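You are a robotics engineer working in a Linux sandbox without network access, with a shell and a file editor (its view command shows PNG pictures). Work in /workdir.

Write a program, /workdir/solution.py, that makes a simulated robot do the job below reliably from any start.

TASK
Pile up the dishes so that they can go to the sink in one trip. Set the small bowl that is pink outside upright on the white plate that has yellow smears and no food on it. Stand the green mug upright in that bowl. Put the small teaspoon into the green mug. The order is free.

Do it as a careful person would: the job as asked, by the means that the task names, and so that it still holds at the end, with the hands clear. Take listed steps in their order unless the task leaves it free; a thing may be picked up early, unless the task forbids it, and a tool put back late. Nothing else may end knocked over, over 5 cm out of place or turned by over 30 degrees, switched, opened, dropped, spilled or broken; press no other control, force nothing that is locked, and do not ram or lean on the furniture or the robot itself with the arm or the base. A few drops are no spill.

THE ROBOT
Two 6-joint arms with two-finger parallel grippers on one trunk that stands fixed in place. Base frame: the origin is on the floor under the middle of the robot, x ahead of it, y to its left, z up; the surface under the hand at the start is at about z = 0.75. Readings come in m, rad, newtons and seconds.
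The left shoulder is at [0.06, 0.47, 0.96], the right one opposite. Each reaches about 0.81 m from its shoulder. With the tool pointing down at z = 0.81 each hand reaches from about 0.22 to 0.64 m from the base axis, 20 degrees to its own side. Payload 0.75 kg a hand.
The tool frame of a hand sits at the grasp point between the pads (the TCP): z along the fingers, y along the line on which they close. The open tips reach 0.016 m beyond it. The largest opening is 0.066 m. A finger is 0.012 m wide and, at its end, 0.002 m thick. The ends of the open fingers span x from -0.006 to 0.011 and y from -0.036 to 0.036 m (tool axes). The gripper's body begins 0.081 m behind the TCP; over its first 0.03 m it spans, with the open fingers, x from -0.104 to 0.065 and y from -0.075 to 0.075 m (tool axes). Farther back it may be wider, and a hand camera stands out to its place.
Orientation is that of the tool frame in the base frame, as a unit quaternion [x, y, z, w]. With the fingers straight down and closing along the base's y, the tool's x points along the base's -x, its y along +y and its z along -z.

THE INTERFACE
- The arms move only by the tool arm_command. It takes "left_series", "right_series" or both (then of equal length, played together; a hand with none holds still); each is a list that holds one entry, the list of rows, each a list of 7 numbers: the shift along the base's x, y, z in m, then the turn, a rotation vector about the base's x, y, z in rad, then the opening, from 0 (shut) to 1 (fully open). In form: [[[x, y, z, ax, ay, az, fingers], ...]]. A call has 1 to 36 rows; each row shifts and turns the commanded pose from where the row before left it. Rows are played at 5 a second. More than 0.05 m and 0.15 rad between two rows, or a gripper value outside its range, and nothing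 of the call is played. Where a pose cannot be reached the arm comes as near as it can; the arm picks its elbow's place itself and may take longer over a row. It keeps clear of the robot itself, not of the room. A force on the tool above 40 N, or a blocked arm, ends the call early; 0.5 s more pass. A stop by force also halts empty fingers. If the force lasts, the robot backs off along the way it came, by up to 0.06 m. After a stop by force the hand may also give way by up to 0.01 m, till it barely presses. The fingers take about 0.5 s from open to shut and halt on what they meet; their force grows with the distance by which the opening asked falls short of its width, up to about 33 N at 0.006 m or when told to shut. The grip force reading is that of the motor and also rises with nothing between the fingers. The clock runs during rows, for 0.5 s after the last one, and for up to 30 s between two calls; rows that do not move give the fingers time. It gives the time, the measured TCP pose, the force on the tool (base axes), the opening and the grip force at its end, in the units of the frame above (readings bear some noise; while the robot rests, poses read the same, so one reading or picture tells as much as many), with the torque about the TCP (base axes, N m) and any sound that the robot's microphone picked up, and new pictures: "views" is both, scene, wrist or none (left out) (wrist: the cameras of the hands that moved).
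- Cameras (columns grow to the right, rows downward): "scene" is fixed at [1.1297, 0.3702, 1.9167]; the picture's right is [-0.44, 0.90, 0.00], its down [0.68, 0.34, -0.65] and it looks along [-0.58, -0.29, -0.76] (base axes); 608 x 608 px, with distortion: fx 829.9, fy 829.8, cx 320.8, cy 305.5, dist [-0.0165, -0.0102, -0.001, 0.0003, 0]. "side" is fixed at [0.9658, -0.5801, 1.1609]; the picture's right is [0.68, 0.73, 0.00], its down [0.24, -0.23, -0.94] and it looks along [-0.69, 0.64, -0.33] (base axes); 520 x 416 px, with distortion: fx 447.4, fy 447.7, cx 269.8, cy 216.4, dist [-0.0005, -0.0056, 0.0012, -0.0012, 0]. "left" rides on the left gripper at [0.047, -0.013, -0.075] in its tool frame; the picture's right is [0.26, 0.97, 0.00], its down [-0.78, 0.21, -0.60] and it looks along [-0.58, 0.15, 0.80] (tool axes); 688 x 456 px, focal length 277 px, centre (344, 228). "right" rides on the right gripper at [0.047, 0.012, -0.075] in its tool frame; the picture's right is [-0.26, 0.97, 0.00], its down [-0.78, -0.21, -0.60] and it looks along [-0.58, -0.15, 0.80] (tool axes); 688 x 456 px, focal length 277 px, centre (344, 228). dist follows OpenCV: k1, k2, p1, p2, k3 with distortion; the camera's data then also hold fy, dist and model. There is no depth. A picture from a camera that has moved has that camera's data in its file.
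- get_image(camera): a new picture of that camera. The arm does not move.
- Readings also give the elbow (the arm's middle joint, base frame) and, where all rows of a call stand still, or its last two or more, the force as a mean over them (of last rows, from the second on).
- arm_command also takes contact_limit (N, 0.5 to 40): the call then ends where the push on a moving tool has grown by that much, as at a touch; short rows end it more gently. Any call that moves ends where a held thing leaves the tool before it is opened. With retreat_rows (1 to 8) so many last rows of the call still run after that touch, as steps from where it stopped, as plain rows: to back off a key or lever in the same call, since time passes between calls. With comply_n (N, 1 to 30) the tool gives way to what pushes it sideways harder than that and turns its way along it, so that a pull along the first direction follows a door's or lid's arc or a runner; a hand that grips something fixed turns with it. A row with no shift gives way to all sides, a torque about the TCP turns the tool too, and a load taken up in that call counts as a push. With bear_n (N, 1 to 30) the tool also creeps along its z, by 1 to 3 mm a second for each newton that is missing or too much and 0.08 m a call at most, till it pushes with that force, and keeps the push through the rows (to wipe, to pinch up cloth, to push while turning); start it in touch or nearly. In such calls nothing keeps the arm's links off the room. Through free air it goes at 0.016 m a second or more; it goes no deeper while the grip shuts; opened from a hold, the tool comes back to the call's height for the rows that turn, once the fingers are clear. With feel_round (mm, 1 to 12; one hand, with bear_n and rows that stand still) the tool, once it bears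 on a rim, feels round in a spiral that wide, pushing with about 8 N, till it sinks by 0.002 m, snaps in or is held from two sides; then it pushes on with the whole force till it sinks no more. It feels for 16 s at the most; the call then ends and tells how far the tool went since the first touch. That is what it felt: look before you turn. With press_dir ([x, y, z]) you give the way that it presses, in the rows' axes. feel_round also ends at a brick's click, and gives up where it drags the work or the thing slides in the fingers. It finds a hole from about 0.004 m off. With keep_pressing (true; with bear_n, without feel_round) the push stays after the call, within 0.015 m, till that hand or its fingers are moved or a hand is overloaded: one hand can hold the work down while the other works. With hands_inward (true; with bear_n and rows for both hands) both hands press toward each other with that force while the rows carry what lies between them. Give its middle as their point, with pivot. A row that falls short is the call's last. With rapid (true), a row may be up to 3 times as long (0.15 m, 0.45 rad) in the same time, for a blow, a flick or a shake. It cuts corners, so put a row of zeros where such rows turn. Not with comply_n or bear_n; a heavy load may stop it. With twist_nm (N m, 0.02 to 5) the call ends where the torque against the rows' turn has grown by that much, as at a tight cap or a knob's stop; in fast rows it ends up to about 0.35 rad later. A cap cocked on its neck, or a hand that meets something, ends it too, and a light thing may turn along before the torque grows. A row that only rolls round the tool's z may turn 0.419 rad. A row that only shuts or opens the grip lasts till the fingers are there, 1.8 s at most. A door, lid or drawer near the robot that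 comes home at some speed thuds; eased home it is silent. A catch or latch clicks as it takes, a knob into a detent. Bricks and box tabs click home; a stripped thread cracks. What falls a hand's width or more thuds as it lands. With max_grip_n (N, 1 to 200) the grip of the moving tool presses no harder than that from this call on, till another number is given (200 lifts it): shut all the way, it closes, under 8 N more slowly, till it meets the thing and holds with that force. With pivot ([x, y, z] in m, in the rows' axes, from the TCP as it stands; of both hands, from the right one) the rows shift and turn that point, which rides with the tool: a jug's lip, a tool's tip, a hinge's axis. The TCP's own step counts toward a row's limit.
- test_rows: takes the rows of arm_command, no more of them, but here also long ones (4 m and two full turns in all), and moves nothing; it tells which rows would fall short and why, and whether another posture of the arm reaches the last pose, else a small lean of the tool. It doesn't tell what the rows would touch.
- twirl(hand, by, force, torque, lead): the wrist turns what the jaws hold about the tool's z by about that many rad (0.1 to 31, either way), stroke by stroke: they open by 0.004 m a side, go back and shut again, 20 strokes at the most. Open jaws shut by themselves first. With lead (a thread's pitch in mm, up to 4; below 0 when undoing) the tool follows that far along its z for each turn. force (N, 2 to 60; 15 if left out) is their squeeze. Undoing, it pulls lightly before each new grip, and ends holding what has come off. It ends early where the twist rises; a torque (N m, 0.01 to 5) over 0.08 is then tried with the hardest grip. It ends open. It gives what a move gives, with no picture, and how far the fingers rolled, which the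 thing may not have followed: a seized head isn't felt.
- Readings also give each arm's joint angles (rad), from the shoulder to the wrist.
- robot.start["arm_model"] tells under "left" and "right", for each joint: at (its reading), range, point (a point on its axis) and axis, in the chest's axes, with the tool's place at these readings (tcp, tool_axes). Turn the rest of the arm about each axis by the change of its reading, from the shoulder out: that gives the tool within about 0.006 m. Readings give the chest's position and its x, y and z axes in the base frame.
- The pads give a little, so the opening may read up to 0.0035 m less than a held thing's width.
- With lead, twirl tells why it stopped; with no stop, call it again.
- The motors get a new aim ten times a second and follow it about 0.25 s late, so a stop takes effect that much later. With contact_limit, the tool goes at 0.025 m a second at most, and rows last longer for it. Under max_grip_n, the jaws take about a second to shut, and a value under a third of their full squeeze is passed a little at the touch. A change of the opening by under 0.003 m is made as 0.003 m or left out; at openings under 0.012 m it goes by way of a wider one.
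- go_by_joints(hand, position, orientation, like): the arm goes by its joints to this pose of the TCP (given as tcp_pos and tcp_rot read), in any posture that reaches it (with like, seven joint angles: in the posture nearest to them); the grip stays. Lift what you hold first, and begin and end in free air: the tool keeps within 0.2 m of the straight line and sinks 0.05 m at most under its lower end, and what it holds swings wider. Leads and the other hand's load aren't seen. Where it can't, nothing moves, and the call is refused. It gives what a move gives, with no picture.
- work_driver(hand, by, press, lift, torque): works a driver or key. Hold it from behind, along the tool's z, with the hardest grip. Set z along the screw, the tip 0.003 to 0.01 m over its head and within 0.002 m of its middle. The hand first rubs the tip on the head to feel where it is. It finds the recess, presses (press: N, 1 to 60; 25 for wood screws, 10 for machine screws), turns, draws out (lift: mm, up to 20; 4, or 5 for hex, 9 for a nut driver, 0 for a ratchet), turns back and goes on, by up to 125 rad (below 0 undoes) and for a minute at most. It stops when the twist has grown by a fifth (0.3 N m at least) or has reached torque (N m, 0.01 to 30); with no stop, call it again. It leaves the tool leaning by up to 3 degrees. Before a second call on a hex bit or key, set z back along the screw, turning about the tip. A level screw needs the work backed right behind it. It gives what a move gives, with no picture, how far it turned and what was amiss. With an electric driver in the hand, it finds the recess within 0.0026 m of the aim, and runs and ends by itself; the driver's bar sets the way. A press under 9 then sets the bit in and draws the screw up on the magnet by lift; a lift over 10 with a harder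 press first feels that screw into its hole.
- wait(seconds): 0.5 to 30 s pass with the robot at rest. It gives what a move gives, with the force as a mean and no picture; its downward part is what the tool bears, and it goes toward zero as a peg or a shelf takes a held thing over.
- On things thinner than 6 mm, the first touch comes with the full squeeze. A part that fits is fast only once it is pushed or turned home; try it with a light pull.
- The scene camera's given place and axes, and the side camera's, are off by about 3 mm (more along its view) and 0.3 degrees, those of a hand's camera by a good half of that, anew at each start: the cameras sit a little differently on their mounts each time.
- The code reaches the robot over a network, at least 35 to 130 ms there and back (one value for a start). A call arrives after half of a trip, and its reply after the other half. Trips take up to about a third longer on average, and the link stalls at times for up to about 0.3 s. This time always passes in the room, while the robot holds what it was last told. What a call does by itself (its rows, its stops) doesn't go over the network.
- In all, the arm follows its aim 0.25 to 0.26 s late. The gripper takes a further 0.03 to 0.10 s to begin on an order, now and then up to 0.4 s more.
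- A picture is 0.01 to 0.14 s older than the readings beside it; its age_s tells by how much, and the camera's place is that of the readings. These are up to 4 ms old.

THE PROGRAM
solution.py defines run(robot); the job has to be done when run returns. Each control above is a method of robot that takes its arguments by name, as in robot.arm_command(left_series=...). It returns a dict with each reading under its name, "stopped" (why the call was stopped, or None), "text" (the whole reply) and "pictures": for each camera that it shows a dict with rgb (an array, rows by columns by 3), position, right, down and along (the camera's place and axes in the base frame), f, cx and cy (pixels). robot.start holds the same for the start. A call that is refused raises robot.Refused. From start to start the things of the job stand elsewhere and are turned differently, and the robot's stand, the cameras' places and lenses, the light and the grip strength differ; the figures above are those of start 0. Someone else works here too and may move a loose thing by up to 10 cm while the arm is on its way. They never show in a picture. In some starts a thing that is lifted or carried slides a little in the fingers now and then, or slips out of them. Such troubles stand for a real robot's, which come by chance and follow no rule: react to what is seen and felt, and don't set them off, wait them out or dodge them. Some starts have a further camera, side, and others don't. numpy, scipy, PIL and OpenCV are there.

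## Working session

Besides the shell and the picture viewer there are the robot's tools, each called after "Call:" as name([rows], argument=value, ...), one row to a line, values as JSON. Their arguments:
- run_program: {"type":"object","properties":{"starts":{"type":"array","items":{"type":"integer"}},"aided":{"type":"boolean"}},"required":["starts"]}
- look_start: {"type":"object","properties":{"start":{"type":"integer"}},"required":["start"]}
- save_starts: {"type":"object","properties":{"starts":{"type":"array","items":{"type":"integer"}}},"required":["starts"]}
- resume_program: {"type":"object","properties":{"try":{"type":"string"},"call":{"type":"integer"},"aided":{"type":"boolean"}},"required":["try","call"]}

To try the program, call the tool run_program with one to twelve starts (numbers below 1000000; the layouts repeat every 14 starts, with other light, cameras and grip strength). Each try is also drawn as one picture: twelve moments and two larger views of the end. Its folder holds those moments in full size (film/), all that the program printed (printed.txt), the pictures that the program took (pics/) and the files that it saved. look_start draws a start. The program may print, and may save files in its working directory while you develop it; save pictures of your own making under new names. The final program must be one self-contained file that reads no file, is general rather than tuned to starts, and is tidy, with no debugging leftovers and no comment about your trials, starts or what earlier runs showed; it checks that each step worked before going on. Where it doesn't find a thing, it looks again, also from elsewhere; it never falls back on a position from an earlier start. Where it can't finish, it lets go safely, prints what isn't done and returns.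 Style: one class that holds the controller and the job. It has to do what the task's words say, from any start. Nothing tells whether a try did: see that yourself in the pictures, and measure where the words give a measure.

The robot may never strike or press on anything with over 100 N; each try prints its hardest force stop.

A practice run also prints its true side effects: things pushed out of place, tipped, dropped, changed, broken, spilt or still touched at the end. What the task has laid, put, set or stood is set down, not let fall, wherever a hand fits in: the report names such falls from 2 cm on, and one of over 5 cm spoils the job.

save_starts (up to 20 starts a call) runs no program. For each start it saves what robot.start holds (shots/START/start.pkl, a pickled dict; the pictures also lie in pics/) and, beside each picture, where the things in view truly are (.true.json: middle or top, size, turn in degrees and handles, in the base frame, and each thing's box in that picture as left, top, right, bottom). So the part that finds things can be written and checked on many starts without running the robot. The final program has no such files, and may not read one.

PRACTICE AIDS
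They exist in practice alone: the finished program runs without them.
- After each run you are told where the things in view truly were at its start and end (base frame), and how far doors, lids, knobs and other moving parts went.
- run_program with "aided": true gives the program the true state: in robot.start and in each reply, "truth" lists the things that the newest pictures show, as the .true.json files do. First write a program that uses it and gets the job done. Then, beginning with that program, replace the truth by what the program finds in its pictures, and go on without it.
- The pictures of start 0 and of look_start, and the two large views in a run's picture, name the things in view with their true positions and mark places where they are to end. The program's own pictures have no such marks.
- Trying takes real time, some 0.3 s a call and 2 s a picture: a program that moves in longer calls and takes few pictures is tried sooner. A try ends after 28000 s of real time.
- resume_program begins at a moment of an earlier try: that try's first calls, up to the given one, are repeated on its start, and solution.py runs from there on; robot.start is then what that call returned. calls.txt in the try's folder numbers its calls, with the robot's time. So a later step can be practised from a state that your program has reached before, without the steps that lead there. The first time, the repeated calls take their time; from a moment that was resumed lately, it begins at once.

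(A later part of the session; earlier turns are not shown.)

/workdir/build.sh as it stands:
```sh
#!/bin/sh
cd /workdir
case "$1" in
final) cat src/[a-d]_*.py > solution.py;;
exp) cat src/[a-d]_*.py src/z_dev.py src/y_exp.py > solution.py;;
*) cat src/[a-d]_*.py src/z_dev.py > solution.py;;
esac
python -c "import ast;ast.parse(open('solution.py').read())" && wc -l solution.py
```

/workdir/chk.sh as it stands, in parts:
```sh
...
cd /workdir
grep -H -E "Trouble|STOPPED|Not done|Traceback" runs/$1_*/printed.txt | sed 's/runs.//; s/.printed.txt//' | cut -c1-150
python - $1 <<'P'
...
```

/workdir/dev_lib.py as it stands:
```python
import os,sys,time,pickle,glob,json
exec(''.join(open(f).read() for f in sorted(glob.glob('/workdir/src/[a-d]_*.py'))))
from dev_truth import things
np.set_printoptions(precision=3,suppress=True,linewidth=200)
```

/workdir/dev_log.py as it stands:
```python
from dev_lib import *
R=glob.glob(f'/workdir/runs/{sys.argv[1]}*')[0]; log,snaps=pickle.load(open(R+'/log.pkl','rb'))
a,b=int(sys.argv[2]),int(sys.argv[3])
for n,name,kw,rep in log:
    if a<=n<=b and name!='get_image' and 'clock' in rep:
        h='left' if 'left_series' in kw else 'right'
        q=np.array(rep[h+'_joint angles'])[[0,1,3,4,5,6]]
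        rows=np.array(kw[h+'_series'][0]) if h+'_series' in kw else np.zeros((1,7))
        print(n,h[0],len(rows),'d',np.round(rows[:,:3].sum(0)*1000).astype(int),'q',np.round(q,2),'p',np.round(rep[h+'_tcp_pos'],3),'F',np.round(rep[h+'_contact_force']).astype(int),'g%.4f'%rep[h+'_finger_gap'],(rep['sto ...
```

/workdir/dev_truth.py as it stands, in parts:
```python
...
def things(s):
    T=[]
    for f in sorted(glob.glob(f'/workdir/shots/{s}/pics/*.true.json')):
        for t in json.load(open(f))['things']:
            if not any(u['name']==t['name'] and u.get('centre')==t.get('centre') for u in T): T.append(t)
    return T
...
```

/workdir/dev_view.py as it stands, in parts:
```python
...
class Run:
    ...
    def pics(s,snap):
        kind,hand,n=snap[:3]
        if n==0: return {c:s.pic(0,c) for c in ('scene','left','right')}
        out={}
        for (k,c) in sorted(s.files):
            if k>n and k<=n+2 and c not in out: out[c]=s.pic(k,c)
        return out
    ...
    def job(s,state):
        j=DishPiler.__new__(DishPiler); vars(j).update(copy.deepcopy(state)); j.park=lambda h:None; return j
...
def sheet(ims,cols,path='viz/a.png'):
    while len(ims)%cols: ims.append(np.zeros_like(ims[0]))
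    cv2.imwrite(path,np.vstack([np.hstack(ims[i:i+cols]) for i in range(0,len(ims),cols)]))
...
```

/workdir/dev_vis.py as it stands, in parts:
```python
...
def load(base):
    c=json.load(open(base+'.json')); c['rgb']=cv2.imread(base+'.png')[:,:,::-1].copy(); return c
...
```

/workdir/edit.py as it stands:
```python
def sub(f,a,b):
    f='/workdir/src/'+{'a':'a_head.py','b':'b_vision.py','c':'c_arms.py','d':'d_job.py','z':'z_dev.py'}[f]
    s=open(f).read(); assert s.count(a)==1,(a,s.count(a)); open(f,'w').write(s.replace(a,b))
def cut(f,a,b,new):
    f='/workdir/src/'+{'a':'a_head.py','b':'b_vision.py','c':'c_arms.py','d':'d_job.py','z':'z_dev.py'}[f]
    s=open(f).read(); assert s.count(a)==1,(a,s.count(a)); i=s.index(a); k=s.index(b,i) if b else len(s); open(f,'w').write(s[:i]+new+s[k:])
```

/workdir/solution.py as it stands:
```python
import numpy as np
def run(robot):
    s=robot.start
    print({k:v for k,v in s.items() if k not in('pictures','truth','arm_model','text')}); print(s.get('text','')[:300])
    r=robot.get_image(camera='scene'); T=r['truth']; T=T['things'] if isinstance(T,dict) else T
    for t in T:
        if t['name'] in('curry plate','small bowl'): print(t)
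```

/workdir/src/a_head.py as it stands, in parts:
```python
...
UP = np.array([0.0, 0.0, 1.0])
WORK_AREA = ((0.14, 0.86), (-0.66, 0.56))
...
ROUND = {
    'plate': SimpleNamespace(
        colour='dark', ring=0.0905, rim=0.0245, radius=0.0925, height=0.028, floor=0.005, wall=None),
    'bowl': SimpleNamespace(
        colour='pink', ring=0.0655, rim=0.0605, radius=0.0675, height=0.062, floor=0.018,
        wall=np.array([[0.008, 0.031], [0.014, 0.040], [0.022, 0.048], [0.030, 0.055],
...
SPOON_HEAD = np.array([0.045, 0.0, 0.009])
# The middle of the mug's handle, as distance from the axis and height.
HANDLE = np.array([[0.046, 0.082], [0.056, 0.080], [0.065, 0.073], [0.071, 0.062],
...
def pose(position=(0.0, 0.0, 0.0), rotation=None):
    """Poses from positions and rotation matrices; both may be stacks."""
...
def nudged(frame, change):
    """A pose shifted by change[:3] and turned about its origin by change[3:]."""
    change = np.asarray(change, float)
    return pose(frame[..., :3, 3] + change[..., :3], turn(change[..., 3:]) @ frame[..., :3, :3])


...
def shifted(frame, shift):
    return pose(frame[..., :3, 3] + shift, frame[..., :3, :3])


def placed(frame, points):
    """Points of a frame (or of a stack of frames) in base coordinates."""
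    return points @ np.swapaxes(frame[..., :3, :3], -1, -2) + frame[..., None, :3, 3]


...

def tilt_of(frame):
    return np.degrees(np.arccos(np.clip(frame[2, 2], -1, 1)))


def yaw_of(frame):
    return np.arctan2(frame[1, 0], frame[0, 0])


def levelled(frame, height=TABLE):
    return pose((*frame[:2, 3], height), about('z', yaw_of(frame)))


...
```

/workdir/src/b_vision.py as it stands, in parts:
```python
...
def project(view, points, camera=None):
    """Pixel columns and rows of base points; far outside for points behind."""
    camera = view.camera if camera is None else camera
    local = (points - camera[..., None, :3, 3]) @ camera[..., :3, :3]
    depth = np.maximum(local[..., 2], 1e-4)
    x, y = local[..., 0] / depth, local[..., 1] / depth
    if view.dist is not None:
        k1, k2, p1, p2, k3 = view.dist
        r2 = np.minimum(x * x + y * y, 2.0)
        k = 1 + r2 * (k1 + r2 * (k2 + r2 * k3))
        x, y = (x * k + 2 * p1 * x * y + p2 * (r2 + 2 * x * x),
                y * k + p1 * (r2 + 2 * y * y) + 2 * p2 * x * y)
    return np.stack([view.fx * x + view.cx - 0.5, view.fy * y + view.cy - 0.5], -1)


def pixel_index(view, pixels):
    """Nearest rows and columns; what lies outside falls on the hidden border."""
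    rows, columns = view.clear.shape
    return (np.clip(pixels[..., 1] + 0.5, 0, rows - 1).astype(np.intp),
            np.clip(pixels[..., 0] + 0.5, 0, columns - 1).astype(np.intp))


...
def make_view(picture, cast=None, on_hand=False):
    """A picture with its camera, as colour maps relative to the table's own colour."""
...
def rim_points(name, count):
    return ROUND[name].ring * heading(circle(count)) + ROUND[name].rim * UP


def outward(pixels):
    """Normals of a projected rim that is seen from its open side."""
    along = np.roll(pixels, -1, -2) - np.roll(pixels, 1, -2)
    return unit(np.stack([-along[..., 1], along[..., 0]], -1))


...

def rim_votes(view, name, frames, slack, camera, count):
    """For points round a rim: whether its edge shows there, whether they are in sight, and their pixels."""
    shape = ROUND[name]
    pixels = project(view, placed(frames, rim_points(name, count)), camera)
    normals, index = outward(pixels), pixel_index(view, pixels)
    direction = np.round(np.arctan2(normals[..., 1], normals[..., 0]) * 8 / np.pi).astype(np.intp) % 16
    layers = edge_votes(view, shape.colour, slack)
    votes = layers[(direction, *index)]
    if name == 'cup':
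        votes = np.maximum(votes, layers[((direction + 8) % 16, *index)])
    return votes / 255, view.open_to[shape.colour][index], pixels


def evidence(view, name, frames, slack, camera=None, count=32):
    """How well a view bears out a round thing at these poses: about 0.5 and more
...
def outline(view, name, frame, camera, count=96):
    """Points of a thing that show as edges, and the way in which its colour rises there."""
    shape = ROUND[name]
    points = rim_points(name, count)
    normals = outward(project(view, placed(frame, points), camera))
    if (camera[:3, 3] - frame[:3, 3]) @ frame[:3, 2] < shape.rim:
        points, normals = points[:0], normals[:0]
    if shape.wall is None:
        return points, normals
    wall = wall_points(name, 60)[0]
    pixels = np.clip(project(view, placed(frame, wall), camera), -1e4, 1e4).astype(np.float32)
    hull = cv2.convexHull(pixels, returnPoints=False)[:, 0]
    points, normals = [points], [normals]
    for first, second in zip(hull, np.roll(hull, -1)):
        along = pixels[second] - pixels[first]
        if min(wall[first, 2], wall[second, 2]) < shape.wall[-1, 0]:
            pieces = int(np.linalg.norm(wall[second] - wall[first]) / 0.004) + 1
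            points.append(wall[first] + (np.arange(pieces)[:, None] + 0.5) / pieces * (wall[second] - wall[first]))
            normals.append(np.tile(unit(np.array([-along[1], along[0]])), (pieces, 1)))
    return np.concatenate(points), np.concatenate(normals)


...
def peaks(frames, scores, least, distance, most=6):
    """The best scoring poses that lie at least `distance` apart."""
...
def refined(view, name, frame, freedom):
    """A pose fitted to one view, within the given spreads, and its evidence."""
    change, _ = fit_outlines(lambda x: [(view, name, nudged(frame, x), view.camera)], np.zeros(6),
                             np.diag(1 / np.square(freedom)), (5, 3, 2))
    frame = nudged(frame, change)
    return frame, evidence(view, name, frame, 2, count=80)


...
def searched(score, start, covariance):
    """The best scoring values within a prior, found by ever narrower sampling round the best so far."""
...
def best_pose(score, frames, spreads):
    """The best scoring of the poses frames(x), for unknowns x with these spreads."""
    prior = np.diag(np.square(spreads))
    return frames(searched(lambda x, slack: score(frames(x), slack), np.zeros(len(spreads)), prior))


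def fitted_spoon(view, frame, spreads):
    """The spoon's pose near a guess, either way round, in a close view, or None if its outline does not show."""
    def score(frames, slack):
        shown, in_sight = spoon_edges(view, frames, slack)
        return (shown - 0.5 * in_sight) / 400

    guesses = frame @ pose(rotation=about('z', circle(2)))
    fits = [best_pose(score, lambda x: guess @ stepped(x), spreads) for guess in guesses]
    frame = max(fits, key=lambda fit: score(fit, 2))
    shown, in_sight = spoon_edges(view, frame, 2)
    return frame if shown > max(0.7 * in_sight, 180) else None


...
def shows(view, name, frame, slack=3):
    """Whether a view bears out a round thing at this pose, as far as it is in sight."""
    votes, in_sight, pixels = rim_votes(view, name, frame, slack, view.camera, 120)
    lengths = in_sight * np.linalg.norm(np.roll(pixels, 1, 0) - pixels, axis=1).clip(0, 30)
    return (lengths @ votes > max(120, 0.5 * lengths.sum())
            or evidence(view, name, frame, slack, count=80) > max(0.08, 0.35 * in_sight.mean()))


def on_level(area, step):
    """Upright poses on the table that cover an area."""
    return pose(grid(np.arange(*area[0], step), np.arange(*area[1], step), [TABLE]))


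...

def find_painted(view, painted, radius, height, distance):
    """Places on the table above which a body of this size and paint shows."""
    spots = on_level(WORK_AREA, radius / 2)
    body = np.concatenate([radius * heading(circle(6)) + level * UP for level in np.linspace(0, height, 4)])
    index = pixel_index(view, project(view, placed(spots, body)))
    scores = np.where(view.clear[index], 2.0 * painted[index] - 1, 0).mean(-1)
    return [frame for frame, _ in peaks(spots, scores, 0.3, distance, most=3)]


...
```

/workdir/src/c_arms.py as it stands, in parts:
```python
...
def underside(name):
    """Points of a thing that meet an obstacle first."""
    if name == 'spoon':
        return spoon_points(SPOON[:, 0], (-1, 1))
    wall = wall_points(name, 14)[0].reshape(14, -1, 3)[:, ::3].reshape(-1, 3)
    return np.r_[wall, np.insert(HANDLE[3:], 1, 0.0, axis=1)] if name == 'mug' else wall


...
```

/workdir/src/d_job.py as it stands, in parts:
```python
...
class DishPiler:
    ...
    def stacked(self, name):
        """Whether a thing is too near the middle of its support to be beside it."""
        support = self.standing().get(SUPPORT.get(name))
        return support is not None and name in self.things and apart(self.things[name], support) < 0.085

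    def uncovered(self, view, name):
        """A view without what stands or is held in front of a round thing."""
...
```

Call:
resume_program(try="048_start241", call=19, aided=true)

```text
start 241: the program ran to its end; ended at 33 s after 1 calls; force stops 0; side effects: small bowl is still touched; picture: runs/052_start241/film.png
truly, at the start (base frame, m): small bowl middle [0.277, 0.179, 0.781], turned -153.0 degrees; curry plate middle [0.366, -0.136, 0.764], turned 12.0 degrees; mug middle [0.504, 0.168, 0.797], turned 166.0 degrees; teaspoon middle [0.636, -0.207, 0.757], turned -174.0 degrees; toothpick holder middle [0.279, -0.311, 0.764], turned -46.0 degrees; holder cap middle [0.255, -0.334, 0.764], turned -49.0 degrees; tumbler middle [0.53, 0.345, 0.796], turned -90.0 degrees
truly, at the end (base frame, m): small bowl middle [0.371, -0.137, 0.832], turned -120.0 degrees; curry plate middle [0.366, -0.136, 0.764], turned 12.0 degrees; mug middle [0.504, 0.168, 0.797], turned 166.0 degrees; teaspoon middle [0.636, -0.207, 0.757], turned -174.0 degrees; toothpick holder middle [0.279, -0.311, 0.764], turned -46.0 degrees; jug lid middle [0.482, -0.552, 0.97], turned 28.0 degrees; holder cap middle [0.255, -0.334, 0.764], turned -49.0 degrees; water jug middle [0.46, -0.564, 0.859], turned 28.0 degrees; yoghurt plate middle [0.296, -0.655, 0.764], turned -15.0 degrees; jug lid middle [0.551, -0.72, 0.997], turned 2.0 degrees; chicken scrap middle [0.63, -0.382, 0.765], turned -117.0 degrees; chicken bone middle [0.645, -0.389, 0.766], turned -142.0 degrees; flatbread piece middle [0.665, -0.392, 0.758]
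{'stopped': None, 'clock': 33.0, 'left_tcp_pos': [0.3673, -0.0716, 0.8617], 'left_tcp_rot': [-0.047, 0.983, -0.176, 0.007], 'left_contact_force': [-15.7, 26.1, -3.3], 'left_wrist_torque': [-0.23, -0.15, 0.09], 'left_finger_gap': 0.0032, 'left_finger_force': 32.9, 'left_joint angles': [1.004, 0.862, 0.0, 0.913, 0.187, 1.058, 1.031], 'left_elbow': [0.2029, 0.2451, 1.11], 'right_tcp_pos': [0.2487, -0.469, 1.0952], 'right_tcp_rot': [0.0, 1.0, 0.002, -0.003], 'right_contact_force': [3.4, 0.4, 0.1], 'right_wrist_torque': [-0.01, -0.1, -0.02], 'right_finger_gap': 0.0659, 'right_finger_force': 0.1, 'right_joint angles': [0.002, -0.55, 0.0, 1.96, 0.003, 1.738, 0.003], 'right_elbow': [-0.046, -0.4702, 1.2471], "left joints allow a turn about the tool's z of": [4.014, -1.92], 'chest position': [-0.0, -0.0, 0.96], 'chest axes': [[1.0, 0.0, 0.0], [0.0, 1.0, 0.0], [0.0, 0.0, 1.0]]}
clock: 33.0
left_tcp_pos: [0.3673, -0.0716, 0.8617]
left_tcp_rot: [-0.047, 0.983, -0.176, 0.007]
left_contact_force: [-15.7, 26.1, -3.3]
left_wrist_torque: [-0.23, -0.15, 0.09]
left_finger_gap: 0.0032
left_finger_force: 32.9
left_joint angles: [1.004, 0.862, 0.0, 0.913, 0.187, 1.058, 1.031]
left_elb
{'name': 'small bowl', 'centre': [0.371, -0.137, 0.832], 'size': [0.135, 0.133, 0.062], 'yaw': -120.0, 'tilt': 2, 'foot_top_z': [0.798, 0.867]}
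{'name': 'curry plate', 'centre': [0.366, -0.136, 0.764], 'size': [0.185, 0.185, 0.028], 'yaw': 12.0, 'tilt': 0, 'foot_top_z': [0.75, 0.778]}
```

```bash
cd /workdir && ./build.sh >/dev/null; cat slips.sh; python - <<'E'
from dev_view import *
d='runs/048_start241/pics/'
def pic(n):
    p=json.load(open(d+n+'.json')); p['rgb']=np.array(Image.open(d+n+'.png').convert('RGB')); return p
for n,g in (('018_scene',(0.271,0.178,0.761)),('023_scene',(0.371,-0.137,0.79)),('028_scene',(0.371,-0.137,0.82))):
    v=make_view(pic(n))
    f=best_pose(lambda fr,s:evidence(v,'bowl',fr,s),lambda x:nudged(pose(g),x),(0.015,0.015,0.015,0.25,0.25,1e-5))
    f,s=refined(v,'bowl',f,np.array([.01,.01,.01,.2,.2,1e-5]))
    print(n,f[:3,3],tilt_of(f),s,'lowest',placed(f,underside('bowl'))[:,2].min())
E
for r in 013 014 015 016 017 025 028 030 038 039 044 045 046 047 048 049; do echo -n "$r: n=$(ls -d runs/${r}_* | wc -l) slips=$(grep -h 'Trouble.*left the tool\|Trouble.*slipped' runs/${r}_*/printed.txt | wc -l) in $(grep -l 'Trouble.*left the tool\|Trouble.*slipped' runs/${r}_*/printed.txt | sed 's/.*start//; s/\/.*//' | tr '\n' ' ')"; echo; done
```

```text
#!/bin/sh
for d in runs/$1*; do s=$(grep -E 'SLIDE|left the tool|slipped' $d/printed.txt | grep -v '^Trouble: the .* arm was' | awk '/STOPPED/{printf "!"} /slipped/{printf "(slip)"} /SLIDE/{ if ($0 ~ /g0.0000/) printf "%s0 ", toupper(substr($3,1,1)); else printf "%s ", substr($3,1,1)}'); printf "%s | " "$(basename $d | sed 's/_start/:/;s/^0//') $s"; done; echo
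018_scene [0.27  0.171 0.764] 2.645961609478704 0.7036636663881388 lowest 0.7710499895831966
023_scene [ 0.38  -0.132  0.783] 11.06880307721119 0.6307976478292185 lowest 0.7848388614952275
028_scene [ 0.374 -0.132  0.814] 11.66489203655995 0.653598042339284 lowest 0.8155595744509452
013: n=12 slips=3 in 33 37 41 
014: n=12 slips=2 in 44 47 
015: n=12 slips=2 in 60 63 
016: n=12 slips=3 in 54 64 77 
017: n=12 slips=15 in 85 87 88 89 91 92 93 94 
025: n=12 slips=2 in 102 105 
028: n=12 slips=2 in 110 113 
030: n=12 slips=0 in 
038: n=6 slips=0 in 
039: n=10 slips=4 in 202 204 206 207 
044: n=4 slips=0 in 
045: n=12 slips=1 in 218 
046: n=12 slips=1 in 226 
047: n=8 slips=1 in 118 
048: n=12 slips=6 in 235 237 238 242 243 
049: n=2 slips=0 in 
```

```bash
cd /workdir && grep -H "SLIDE" runs/0{25,28,30,31,38,44,45,46,47,49}_*/printed.txt | sed 's/runs.//; s/.printed.txt//' | grep -v spoon | cut -c1-110 | head -90
```

```text
025_start102:53 SLIDE mug [-11.   2.   7.] g0.0055 T9 z0.895
025_start105:25 SLIDE bowl [-3.  3. -3.] g0.0097 T4 z0.836
025_start105:56 SLIDE mug [ 43. -25.  43.] g0.0000 T0 z0.797
025_start106:76 SLIDE mug [ 0. -2.  7.] g0.0077 T4 z0.837
025_start96:19 SLIDE bowl [-2.  1. 10.] g0.0034 T9 z0.846
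025_start96:23 SLIDE bowl [ 9.  1. 10.] g0.0034 T6 z0.829
028_start107:18 SLIDE bowl [-4.  8.  8.] g0.0029 T1 z0.826
028_start107:54 SLIDE mug [-1. 12. 12.] g0.0043 T9 z0.898
028_start107:59 SLIDE mug [ -7. -13.   0.] g0.0043 T2 z0.881
028_start108:18 SLIDE bowl [-6. 12. -0.] g0.0103 T7 z0.850
028_start108:23 SLIDE bowl [  4. -11.  -2.] g0.0103 T5 z0.839
028_start109:18 SLIDE bowl [ 3. -7. 16.] g0.0031 T5 z0.821
028_start109:64 SLIDE mug [-1. -7.  2.] g0.0059 T6 z0.900
028_start113:64 SLIDE mug [ 4. 16. 15.] g0.0113 T26 z0.811
028_start113:67 SLIDE mug [  1. -16.   4.] g0.0046 T5 z0.812
028_start113:72 SLIDE mug [ 6.  9. 50.] g0.0000 T0 z0.797
028_start115:20 SLIDE bowl [-4.  8. -0.] g0.0097 T7 z0.847
028_start116:50 SLIDE mug [ 0. -8. -1.] g0.0054 T3 z0.899
028_start118:51 SLIDE mug [ 7.  7. 27.] g0.0034 T9 z0.872
028_start118:56 SLIDE mug [ 3. -8.  5.] g0.0034 T2 z0.887
028_start118:59 SLIDE mug [  4. -11.   5.] g0.0036 T7 z0.836
030_start121:140 SLIDE mug [-5.  3. 11.] g0.0049 T12 z0.812
030_start121:347 SLIDE mug [-7.  3. 15.] g0.0046 T16 z0.900
030_start122:19 SLIDE bowl [-0.  9.  0.] g0.0107 T6 z0.848
030_start122:24 SLIDE bowl [  2. -12.  -2.] g0.0104 T3 z0.838
030_start125:54 SLIDE mug [ 1. -7. -3.] g0.0051 T3 z0.899
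030_start127:19 SLIDE bowl [ -6. -13.  -0.] g0.0096 T2 z0.854
030_start127:73 SLIDE mug [-6. -4.  5.] g0.0048 T4 z0.803
030_start127:105 SLIDE mug [ 3. -7. 21.] g0.0036 T8 z0.810
030_start127:194 SLIDE mug [ 4.  8. -2.] g0.0065 T5 z0.902
030_start129:52 SLIDE mug [ -6. -11.   6.] g0.0072 T4 z0.880
030_start129:53 SLIDE mug [-8.  1.  4.] g0.0072 T4 z0.895
030_start129:57 SLIDE mug [ 9.  7. -6.] g0.0072 T3 z0.885
031_start127:21 SLIDE bowl [-14.  -7.   9.] g0.0036 T5 z0.840
031_start92:52 SLIDE mug [ 7. -0.  0.] g0.0000 T0 z0.797
038_start131:57 SLIDE mug [-34. -56. 162.] g0.0146 T89 z0.781
038_start131:58 SLIDE mug [-0. -1. -0.] g0.0000 T89 z0.781
038_start132:49 SLIDE mug [186.  -4.   1.] g0.0140 T88 z0.801
038_start132:50 SLIDE mug [-29.  28.  43.] g0.0000 T89 z0.781
038_start133:19 SLIDE bowl [ 4. 12. 26.] g0.0143 T3 z0.799
038_start133:20 SLIDE bowl [ 0. -9. -3.] g0.0027 T4 z0.806
038_start133:58 SLIDE bowl [-0.  4. -6.] g0.0092 T4 z0.799
038_start133:97 SLIDE mug [10.  9. 28.] g0.0048 T2 z0.867
038_start134:20 SLIDE bowl [  4. -23.  47.] g0.0150 T21 z0.790
038_start134:21 SLIDE bowl [1. 9. 1.] g0.0000 T30 z0.792
038_start135:56 SLIDE mug [  7. -50. 143.] g0.0146 T89 z0.781
038_start135:57 SLIDE mug [-1.  1.  1.] g0.0000 T89 z0.781
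038_start136:19 SLIDE bowl [-0.  9. -1.] g0.0104 T7 z0.851
038_start136:24 SLIDE bowl [  5. -11.  -1.] g0.0104 T4 z0.837
038_start136:57 SLIDE mug [  -0. -133.  110.] g0.0146 T89 z0.783
038_start136:58 SLIDE mug [0. 0. 0.] g0.0000 T89 z0.783
044_start100:61 SLIDE mug [-9. -2.  4.] g0.0070 T2 z0.908
044_start105:18 SLIDE bowl [-2.  0.  7.] g0.0095 T5 z0.831
044_start133:52 SLIDE mug [-3.  8.  7.] g0.0048 T9 z0.891
045_start213:53 SLIDE mug [-3. -7.  5.] g0.0072 T6 z0.877
045_start213:58 SLIDE mug [ 8.  6. -7.] g0.0072 T3 z0.895
045_start215:29 SLIDE bowl [ 9. -0. -0.] g0.0095 T3 z0.832
045_start215:59 SLIDE mug [ 1. -9.  5.] g0.0071 T1 z0.889
045_start218:55 SLIDE mug [ 4. 14. 78.] g0.0000 T0 z0.797
045_start218:84 SLIDE mug [1. 3. 9.] g0.0048 T1 z0.841
045_start219:63 SLIDE mug [-5. -8.  1.] g0.0061 T1 z0.889
045_start220:18 SLIDE bowl [-15.  13.  -0.] g0.0099 T7 z0.852
046_start222:19 SLIDE bowl [ 4. -7.  2.] g0.0106 T2 z0.844
046_start224:56 SLIDE mug [ 2. -1. 22.] g0.0057 T8 z0.809
046_start225:53 SLIDE mug [2. 9. 3.] g0.0073 T5 z0.897
046_start226:28 SLIDE bowl [ 3. -7.  1.] g0.0095 T5 z0.847
046_start227:52 SLIDE mug [-15.   9.  14.] g0.0076 T2 z0.874
046_start227:53 SLIDE mug [-2. 14.  2.] g0.0076 T4 z0.894
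046_start231:24 SLIDE bowl [-3.  8.  6.] g0.0096 T6 z0.843
046_start232:53 SLIDE mug [1. 7. 3.] g0.0070 T4 z0.888
046_start233:26 SLIDE bowl [ 1. -9.  1.] g0.0108 T4 z0.834
047_start118:18 SLIDE bowl [2. 5. 7.] g0.0028 T5 z0.833
047_start118:51 SLIDE mug [-15.  -7.  10.] g0.0056 T10 z0.906
047_start125:18 SLIDE bowl [ 4. -7. -2.] g0.0097 T5 z0.844
047_start231:18 SLIDE bowl [-3. -2.  9.] g0.0108 T4 z0.843
047_start95:56 SLIDE mug [  3. -10.  -4.] g0.0063 T0 z0.901
047_start96:25 SLIDE bowl [-0. -2.  9.] g0.0041 T2 z0.842
047_start96:59 SLIDE mug [-6.  1. 16.] g0.0041 T0 z0.895
047_start98:18 SLIDE bowl [-9. -8. -0.] g0.0099 T1 z0.840
049_start237:19 SLIDE bowl [ 2. -4.  2.] g0.0034 T5 z0.837
049_start237:51 SLIDE mug [-3. -7.  1.] g0.0047 T2 z0.898
049_start241:53 SLIDE mug [ 8.  4. -4.] g0.0054 T3 z0.887
```

```bash
cd /workdir && sed -n 36,85p runs/048_start237/calls.txt | tr '\n' ';'; ls runs/048_start237/pics | grep png | sed -n 18,56p | tr '\n' ' '
```

```text
36 56.1 s get_image;37 56.2 s get_image;38 58.3 s arm_command;39 58.4 s get_image;40 58.6 s get_image;41 60.1 s arm_command;42 61.1 s arm_command;43 63.1 s arm_command;44 63.2 s get_image;45 63.4 s get_image;46 66.1 s arm_command;47 67.7 s arm_command;48 68.9 s arm_command;49 69.0 s get_image;50 69.2 s get_image;51 72.7 s arm_command;52 73.7 s arm_command;53 75.8 s arm_command;54 78.0 s arm_command;55 83.0 s arm_command;56 83.1 s get_image;57 91.8 s arm_command;58 91.9 s get_image;59 92.0 s get_image;60 94.1 s arm_command;61 94.2 s get_image;62 94.3 s get_image;63 95.8 s arm_command;64 97.8 s arm_command;65 98.8 s arm_command;66 98.9 s get_image;67 99.0 s get_image;68 101.5 s arm_command;69 103.1 s arm_command;70 104.4 s arm_command;71 104.5 s get_image;72 104.6 s get_image;73 108.2 s arm_command;74 109.2 s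 arm_command;75 111.0 s arm_command;76 113.2 s arm_command;77 117.6 s arm_command;78 122.0 s arm_command;79 122.1 s get_image;80 130.4 s arm_command;81 130.5 s get_image;82 130.6 s get_image;83 132.1 s arm_command;84 133.9 s arm_command;85 136.1 s arm_command;029_scene.png 030_left.png 040_scene.png 043_scene.png 044_left.png 046_scene.png 047_left.png 051_scene.png 052_left.png 057_scene.png 058_left.png 066_scene.png 069_scene.png 070_left.png 072_scene.png 073_left.png 077_scene.png 078_left.png 083_scene.png 084_left.png 093_scene.png 096_scene.png 097_left.png 103_scene.png 106_scene.png 107_left.png 113_scene.png 115_scene.png 116_left.png 122_scene.png 124_scene.png 125_left.png 131_scene.png 133_scene.png 134_left.png 140_scene.png 142_scene.png 143_left.png 149_scene.png 
```

```bash
cd /workdir && python - <<'E'
import cv2,numpy as np
d='runs/048_start237/pics/'
ims=[]
for a,b in (('057_scene','058_left'),('066_scene',None),('083_scene','084_left'),('096_scene','097_left')):
    s=cv2.imread(d+a+'.png')[170:470,200:560]; w=cv2.resize(cv2.imread(d+b+'.png'),(452,300)) if b else np.zeros((300,452,3),np.uint8)
    im=np.hstack([s,w]); cv2.putText(im,a,(4,18),0,0.6,(0,255,255),2); ims.append(im)
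cv2.imwrite('viz/a.png',np.clip(np.vstack([np.hstack(ims[i:i+2]) for i in (0,2)])*1.3,0,255).astype(np.uint8))
E
python dev_log.py 049_start237 44 56 | cut -c1-200; grep -v "^ *$" runs/049_start237/printed.txt | sed -n 12,32p | cut -c1-170
```

```text
46 l 5 d [0 0 0] q [ 0.71  0.88  1.04 -0.56  1.06  1.3 ] p [0.57  0.154 0.83 ] F [-7  6  4] g0.0056 
47 l 5 d [ 3 -3 48] q [ 0.71  0.86  1.02 -0.54  1.11  1.27] p [0.566 0.156 0.842] F [  0   1 -12] g0.0053 
48 l 3 d [ 4 -1 15] q [ 0.71  0.85  1.02 -0.55  1.11  1.27] p [0.57  0.155 0.855] F [ -1  -1 -11] g0.0050 
51 l 24 d [-211 -191   44] q [ 1.12  0.7   1.   -0.32  1.17  0.69] p [ 0.367 -0.038  0.929] F [-11  25  -8] g0.0047 
52 l 2 d [ -3   2 -11] q [ 1.13  0.7   1.02 -0.34  1.16  0.71] p [ 0.365 -0.037  0.924] F [ 2 -4  4] g0.0047 
53 l 2 d [ 0 -3  0] q [ 1.14  0.71  1.02 -0.34  1.16  0.71] p [ 0.364 -0.038  0.918] F [-10  22  -4] g0.0047 
56 l 7 d [  8   6 -45] q [ 1.11  0.72  1.13 -0.33  1.    0.73] p [ 0.37  -0.035  0.879] F [ 2 -4  3] g0.0047 
35 51s SURVEY m (0.591 0.119 0.750 t0)[-0 -1 0 T0] b (0.334 -0.068 0.755 t0)[2 -0 0 T0] p (0.337 -0.065 0.750 t0)[2 -0 -0 T0] s (0.627 -0.203 0.750 t0)[2 1 0 T0]
UNDONE ['mug', 'spoon']
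PLAN mug left 1.64 direct elbow 1.07 tilt 30 30 
38 56s look l S:bmp W: e[4, -4, -4] r[-2.1, -0.4, 4.2] g0.0425 m (0.591 0.119 0.750 t0)[-0 -1 0 T0]
41 59s look l S:bmp W: e[3, -3, -4] r[-2.1, -0.3, 3.6] g0.0425 m (0.591 0.119 0.750 t0)[-0 -1 1 T0]
45 62s look l S:bmp W: e[3, -1, -3] r[-2.7, 0.5, 3.5] g0.0425 m (0.591 0.119 0.750 t0)[0 -2 0 T0]
50 68s look l S:bmp W: e[3, 0, -3] r[-2.6, 0.5, 3.2] g0.0050 m* (0.589 0.119 0.778 t6)[3 -0 -0 T6]
51 SLIDE mug [-3. -7.  1.] g0.0047 T2 z0.898
55 76s look l S:bmp W: e[1, -3, -3] r[-2.6, 0.4, 3.9] g0.0047 m* (0.342 -0.068 0.835 t2)[-1 2 -3 T2]
59 80s look l S:bmp W: e[1, -3, -2] r[-2.4, 0.3, 3.8] g0.0047 m* (0.344 -0.069 0.794 t1)[-2 2 -4 T2]
64 land [ 8.7  4.4  2.5 -0.9]
68 96s SURVEY m (0.351 -0.073 0.773 t6)[2 -2 -2 T6] b (0.338 -0.068 0.755 t0)[3 0 0 T0] p (0.337 -0.065 0.750 t0)[2 -0 -0 T0] s (0.627 -0.203 0.750 t0)[2 1 0 T0]
UNDONE ['spoon']
PLAN spoon right 4.64 relay elbow 0.92 tilt 27 27 along -33 skew 0
70 103s sight z0.849 s (0.623 -0.198 0.748 t1)[-2 6 -2 T0]
73 106s sight z0.793 s (0.620 -0.201 0.749 t1)[-5 3 -1 T0]
80 land [17.2 16.7 16.9 14.1 12.6 11.5]
81 114s sight z0.766 s (0.611 -0.201 0.746 t3)[-13 3 -4 T0]
Trouble: the fingers did not shut on the spoon as they should
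87 127s SURVEY m (0.352 -0.073 0.774 t6)[2 -2 -2 T6] b (0.337 -0.068 0.755 t0)[2 0 0 T0] p (0.337 -0.065 0.750 t0)[2 -0 -0 T0] s (0.627 -0.203 0.750 t0)[2 1 0 T0]
UNDONE ['spoon']
```

View /workdir/viz/a.png

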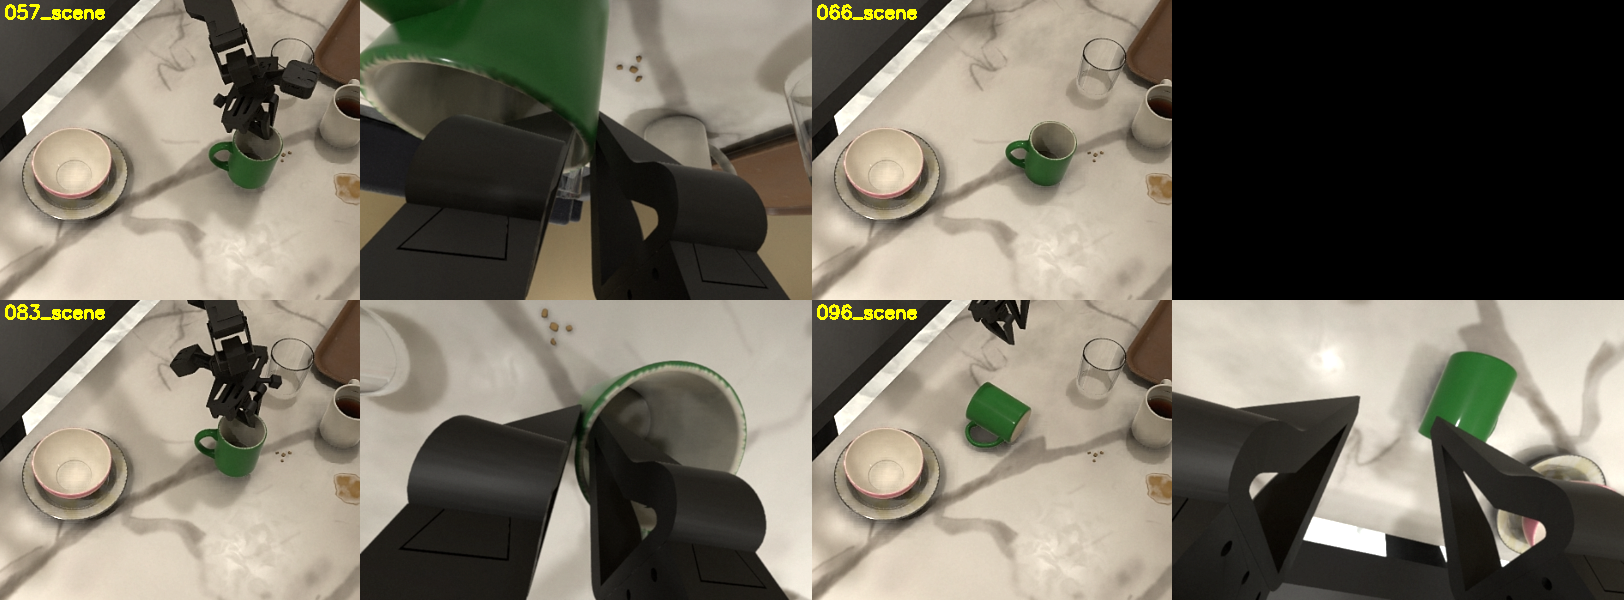

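```bash
cd /workdir && python - <<'E'
from dev_view import *
ims=[]
for tag in ('038_start131','038_start132','038_start134','038_start135','038_start136'):
    R=Run(tag)
    S=[s for s in R.looks if s[0]=='survey' and max(s[5]['mug']['tilt'],s[5]['bowl']['tilt'])>20]
    print(tag,[s[2] for s in S], S and (S[0][5]['mug'],S[0][5]['bowl']['centre'],S[0][5]['bowl']['tilt']))
    if S:
        P=R.pics(S[0]); v=make_view(P['scene']); t=S[0][5]['mug' if S[0][5]['mug']['tilt']>20 else 'bowl']
        c=project(v,np.array([t['centre']]))[0]
        ims.append(cv2.resize(cv2.getRectSubPix(np.ascontiguousarray(P['scene']['rgb'][:,:,::-1]),(180,180),tuple(map(float,c))),(450,450),interpolation=cv2.INTER_CUBIC))
im=cv2.imread('runs/048_start237/pics/093_scene.png'); ims.append(cv2.resize(im[200:380,290:470],(450,450),interpolation=cv2.INTER_CUBIC))
sheet([np.clip(i*1.3,0,255).astype(np.uint8) for i in ims],3)
E
```

```text
038_start131 [62, 70, 78, 86, 94, 102, 110, 118, 126, 134, 142] ({'name': 'mug', 'centre': [0.447, 0.108, 0.781], 'size': [0.116, 0.078, 0.095], 'yaw': -31.0, 'tilt': 89, 'foot_top_z': [0.719, 0.842], 'handles': [[0.492, 0.09, 0.757]]}, [0.382, -0.12, 0.786], 0)
038_start132 [54, 87] ({'name': 'mug', 'centre': [0.465, 0.134, 0.781], 'size': [0.116, 0.078, 0.095], 'yaw': -90.0, 'tilt': 89, 'foot_top_z': [0.719, 0.842], 'handles': [[0.473, 0.086, 0.757]]}, [0.269, -0.017, 0.786], 0)
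038_start134 [25, 57] ({'name': 'mug', 'centre': [0.648, -0.099, 0.797], 'size': [0.116, 0.078, 0.095], 'yaw': -139.0, 'tilt': 0, 'foot_top_z': [0.75, 0.845], 'handles': [[0.608, -0.134, 0.805]]}, [0.315, -0.099, 0.792], 30)
038_start135 [61, 69, 85, 101, 109, 117, 125, 141, 149, 160, 168] ({'name': 'mug', 'centre': [0.453, -0.031, 0.781], 'size': [0.116, 0.078, 0.095], 'yaw': 136.0, 'tilt': 89, 'foot_top_z': [0.719, 0.842], 'handles': [[0.423, 0.008, 0.757]]}, [0.308, -0.172, 0.786], 0)
038_start136 [62, 91, 123] ({'name': 'mug', 'centre': [0.575, -0.192, 0.783], 'size': [0.116, 0.078, 0.095], 'yaw': -34.0, 'tilt': 89, 'foot_top_z': [0.725, 0.84], 'handles': [[0.621, -0.213, 0.764]]}, [0.343, -0.301, 0.786], 0)
```

View /workdir/viz/a.png

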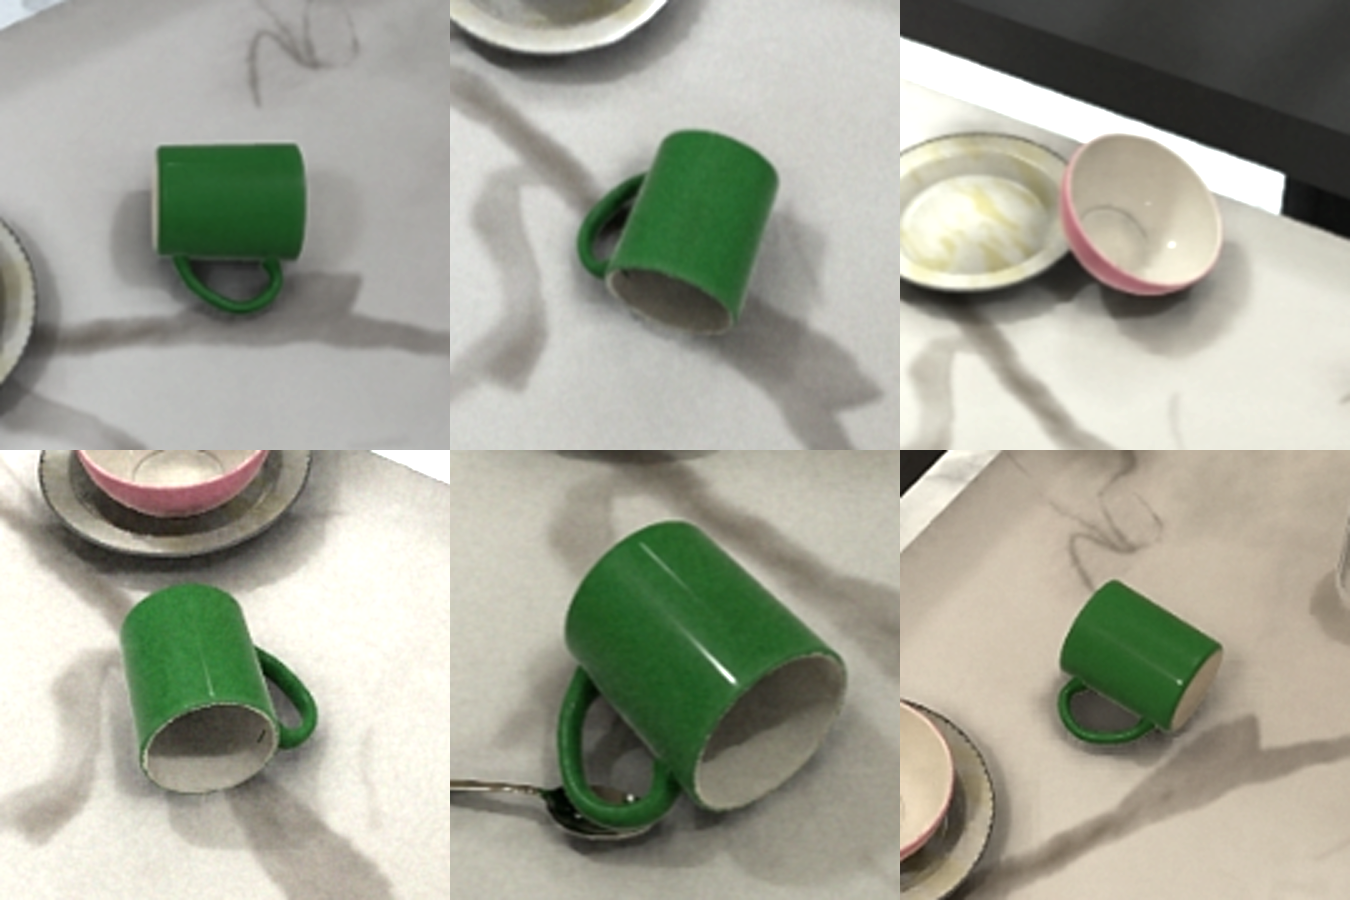

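```bash
cd /workdir && python - <<'E'
from edit import *
# ---- vision
sub('a','''# The middle of the mug's handle''','''# The mug turned end for end.
MUG_FLIP = np.array([[1.0, 0.0, 0.0, 0.0], [0.0, -1.0, 0.0, 0.0], [0.0, 0.0, -1.0, 0.0965], [0.0, 0.0, 0.0, 1.0]])
# From this tilt on, in degrees, a dish has toppled.
TOPPLED = {'bowl': 10, 'mug': 30}
# The middle of the mug's handle''')
sub('a','''def tilt_of(frame):
    return np.degrees(np.arccos(np.clip(frame[2, 2], -1, 1)))
''','''def tilt_of(frame):
    return np.degrees(np.arccos(np.clip(frame[2, 2], -1, 1)))


def toppled(name, frame):
    return TOPPLED.get(name, 90) < tilt_of(frame) < 180 - TOPPLED.get(name, 90)


def middle_of(name, frame):
    return shifted(frame, ROUND[name].height / 2 * frame[:3, 2])
''')
sub('b','''def rim_votes(view''','''def end_for_end(name, frames, camera):
    """The turn that lets the mug's pale bottom stand in for its opening where the camera faces that end."""
    height = ((camera[..., :3, 3] - frames[..., :3, 3]) * frames[..., :3, 2]).sum(-1)[..., None, None]
    return np.where(height < ROUND[name].height / 2, MUG_FLIP, np.eye(4)) if name == 'mug' else np.eye(4)


def rim_votes(view''')
sub('b','''    camera = view.camera if camera is None else camera
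    open_to = view.open_to[shape.colour]
''','''    camera = view.camera if camera is None else camera
    frames = frames @ end_for_end(name, frames, camera)
    open_to = view.open_to[shape.colour]
''')
sub('b','''    shape = ROUND[name]
    points = rim_points(name, count)
    normals = outward(''','''    shape, flip = ROUND[name], end_for_end(name, frame, camera)
    frame, points = frame @ flip, rim_points(name, count)
    normals = outward(''')
sub('b','''    return np.concatenate(points), np.concatenate(normals)
''','''    return placed(flip, np.concatenate(points)), np.concatenate(normals)
''')
sub('b','''    votes, in_sight, pixels = rim_votes(view, name, frame, slack, view.camera, 120)
''','''    facing = frame @ end_for_end(name, frame, view.camera)
    votes, in_sight, pixels = rim_votes(view, name, facing, slack, view.camera, 120)
''')
sub('b','''def fitted_spoon(view''','''def joint_evidence(views, name, frames, slack):
    """The evidence of several views, in which a hand's close view counts double."""
    return sum(2 * evidence(view, name, frames, slack) if view.on_hand else evidence(view, name, frames, slack // 2)
               for view in views)


def rocked(views, name, frame, prior):
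    """The pose that the views bear out best, of a dish that is shifted and turned about its middle within a prior."""
    def frames(changes):
        return nudged(middle_of(name, frame), changes) @ pose(-ROUND[name].height / 2 * UP)

    return frames(searched(lambda x, slack: joint_evidence(views, name, frames(x), slack), np.zeros(6), prior))


def fitted_spoon(view''')
sub('b','''def find_painted(view''','''def find_anyhow(view, name):
    """Poses of a dish that may stand, lean or lie wherever its paint shows, with their evidence, best first."""
    colour, spots = ROUND[name].colour, on_level(WORK_AREA, 0.01)
    paint = cv2.GaussianBlur(np.float32(view.painted[colour] & view.open_to[colour]), (0, 0), 15) * view.clear
    shares = paint[pixel_index(view, project(view, spots[:, :3, 3] + 0.04 * UP))]
    spreads = (0.012, 0.012, 1e-5, 1.0, 1.0, 1e-5) if name == 'mug' else (0.025, 0.025, 1e-5, 0.35, 0.35, 1e-5)
    found = []
    for spot, _ in peaks(spots, shares, 0.08, 0.09, most=3):
        start = shifted(spot, (0.04 - ROUND[name].height / 2) * UP)
        frame = rocked([view], name, start, np.diag(np.square(spreads)))
        found.append(refined(view, name, frame, (0.004, 0.004, 0.002, 0.1, 0.1, 0.1)))
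    return sorted(found, key=lambda item: -item[1])


def find_painted(view''')
E
cat > dev_x1.py <<'E'
from dev_view import *
from multiprocessing import Pool
# free-pose search on logged surveys
def one(tag):
    try: R=Run(tag)
    except Exception: return []
    out=[]; seen=set()
    for s in R.looks:
        if s[0]!='survey' or 'mug' not in s[5] or 'bowl' not in s[5]: continue
        key=tuple(np.round(np.r_[s[5]['mug']['centre'],s[5]['bowl']['centre']],2))
        if key in seen: continue
        seen.add(key)
        j=R.job(s[4]); j.held=None; v=make_view(R.pics(s)['scene'],j.casts.get('scene'))
        for name in ('mug','bowl'):
            u=j.uncovered(v,name); t0=time.time()
            noted=evidence(u,name,j.things[name],2,count=80) if name in j.things else 0
            f=find_anyhow(u,name)
            out.append((tag,s[2],name,j.stacked('mug'),s[5][name]['tilt'],noted,f[0][1] if f else -9,tilt_of(f[0][0]) if f else 0,time.time()-t0, np.round(middle_of(name,f[0][0])[:3,3]-s[5][name]['centre'],3) if f else None))
    return out
if __name__=='__main__':
    tags=[d.split('/')[1] for d in sorted(glob.glob('runs/*/log.pkl')) if d.split('/')[1][:3] in sys.argv[1:]]
    with Pool(2) as p: rows=sum(p.map(one,tags,1),[])
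    pickle.dump(rows,open('/tmp/x1.pkl','wb'))
    for r in rows:
        tl=min(r[7],180-r[7])
        if r[4]>TOPPLED[r[2]] or (tl>TOPPLED[r[2]] and r[6]>r[5]-0.05): print(*r[:5],'noted %.2f free %.2f tilt %.0f %.1fs'%r[5:9],r[9])
    for name in ('mug','bowl'):
        for st in (0,1):
            A=np.array([r[5:8] for r in rows if r[2]==name and r[3]==st and r[4]<=TOPPLED[name]])
            print(name,st,len(A),'noted',np.percentile(A[:,0],[0,2,10,50]).round(2),'gain',np.percentile(A[:,1]-A[:,0],[2,50,90,98,100]).round(2),'tilt',np.percentile(np.minimum(A[:,2],180-A[:,2]),[50,90,98,100]).round())
E
time python dev_x1.py 038 045 046
```

```text
038_start131 62 mug False 89 noted 0.33 free 0.50 tilt 85 0.3s [-0.014  0.004  0.006]
038_start132 54 mug False 89 noted 0.00 free -0.56 tilt 44 0.1s [0.006 0.012 0.008]
038_start134 25 bowl False 30 noted 0.00 free 0.56 tilt 31 0.4s [ 0.008  0.003 -0.002]
038_start135 61 mug False 89 noted 0.26 free 0.81 tilt 86 0.3s [ 0.021 -0.004  0.007]
038_start136 62 mug False 89 noted 0.00 free 0.27 tilt 120 0.2s [ 0.033 -0.014  0.008]
045_start218 95 bowl True 0 noted 0.11 free 0.21 tilt 14 0.4s [ 0.014 -0.005  0.003]
046_start232 73 bowl True 0 noted 0.23 free 0.24 tilt 13 0.4s [-0.002 -0.005  0.003]
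mug 0 63 noted [0.38 0.44 0.61 0.66] gain [-1.69  0.08  0.15  0.16  0.18] tilt [ 2. 48. 81. 87.]
mug 1 25 noted [0.44 0.46 0.55 0.72] gain [-1.26 -0.01  0.08  0.13  0.18] tilt [19. 41. 79. 81.]
bowl 0 66 noted [0.24 0.37 0.44 0.64] gain [-0.25 -0.01  0.02  0.13  0.15] tilt [ 2.  4. 27. 39.]
bowl 1 25 noted [0.11 0.17 0.26 0.37] gain [-0.31 -0.01  0.04  0.08  0.1 ] tilt [ 5. 14. 41. 51.]
real	0m32.830s
user	0m57.531s
sys	0m2.471s
```

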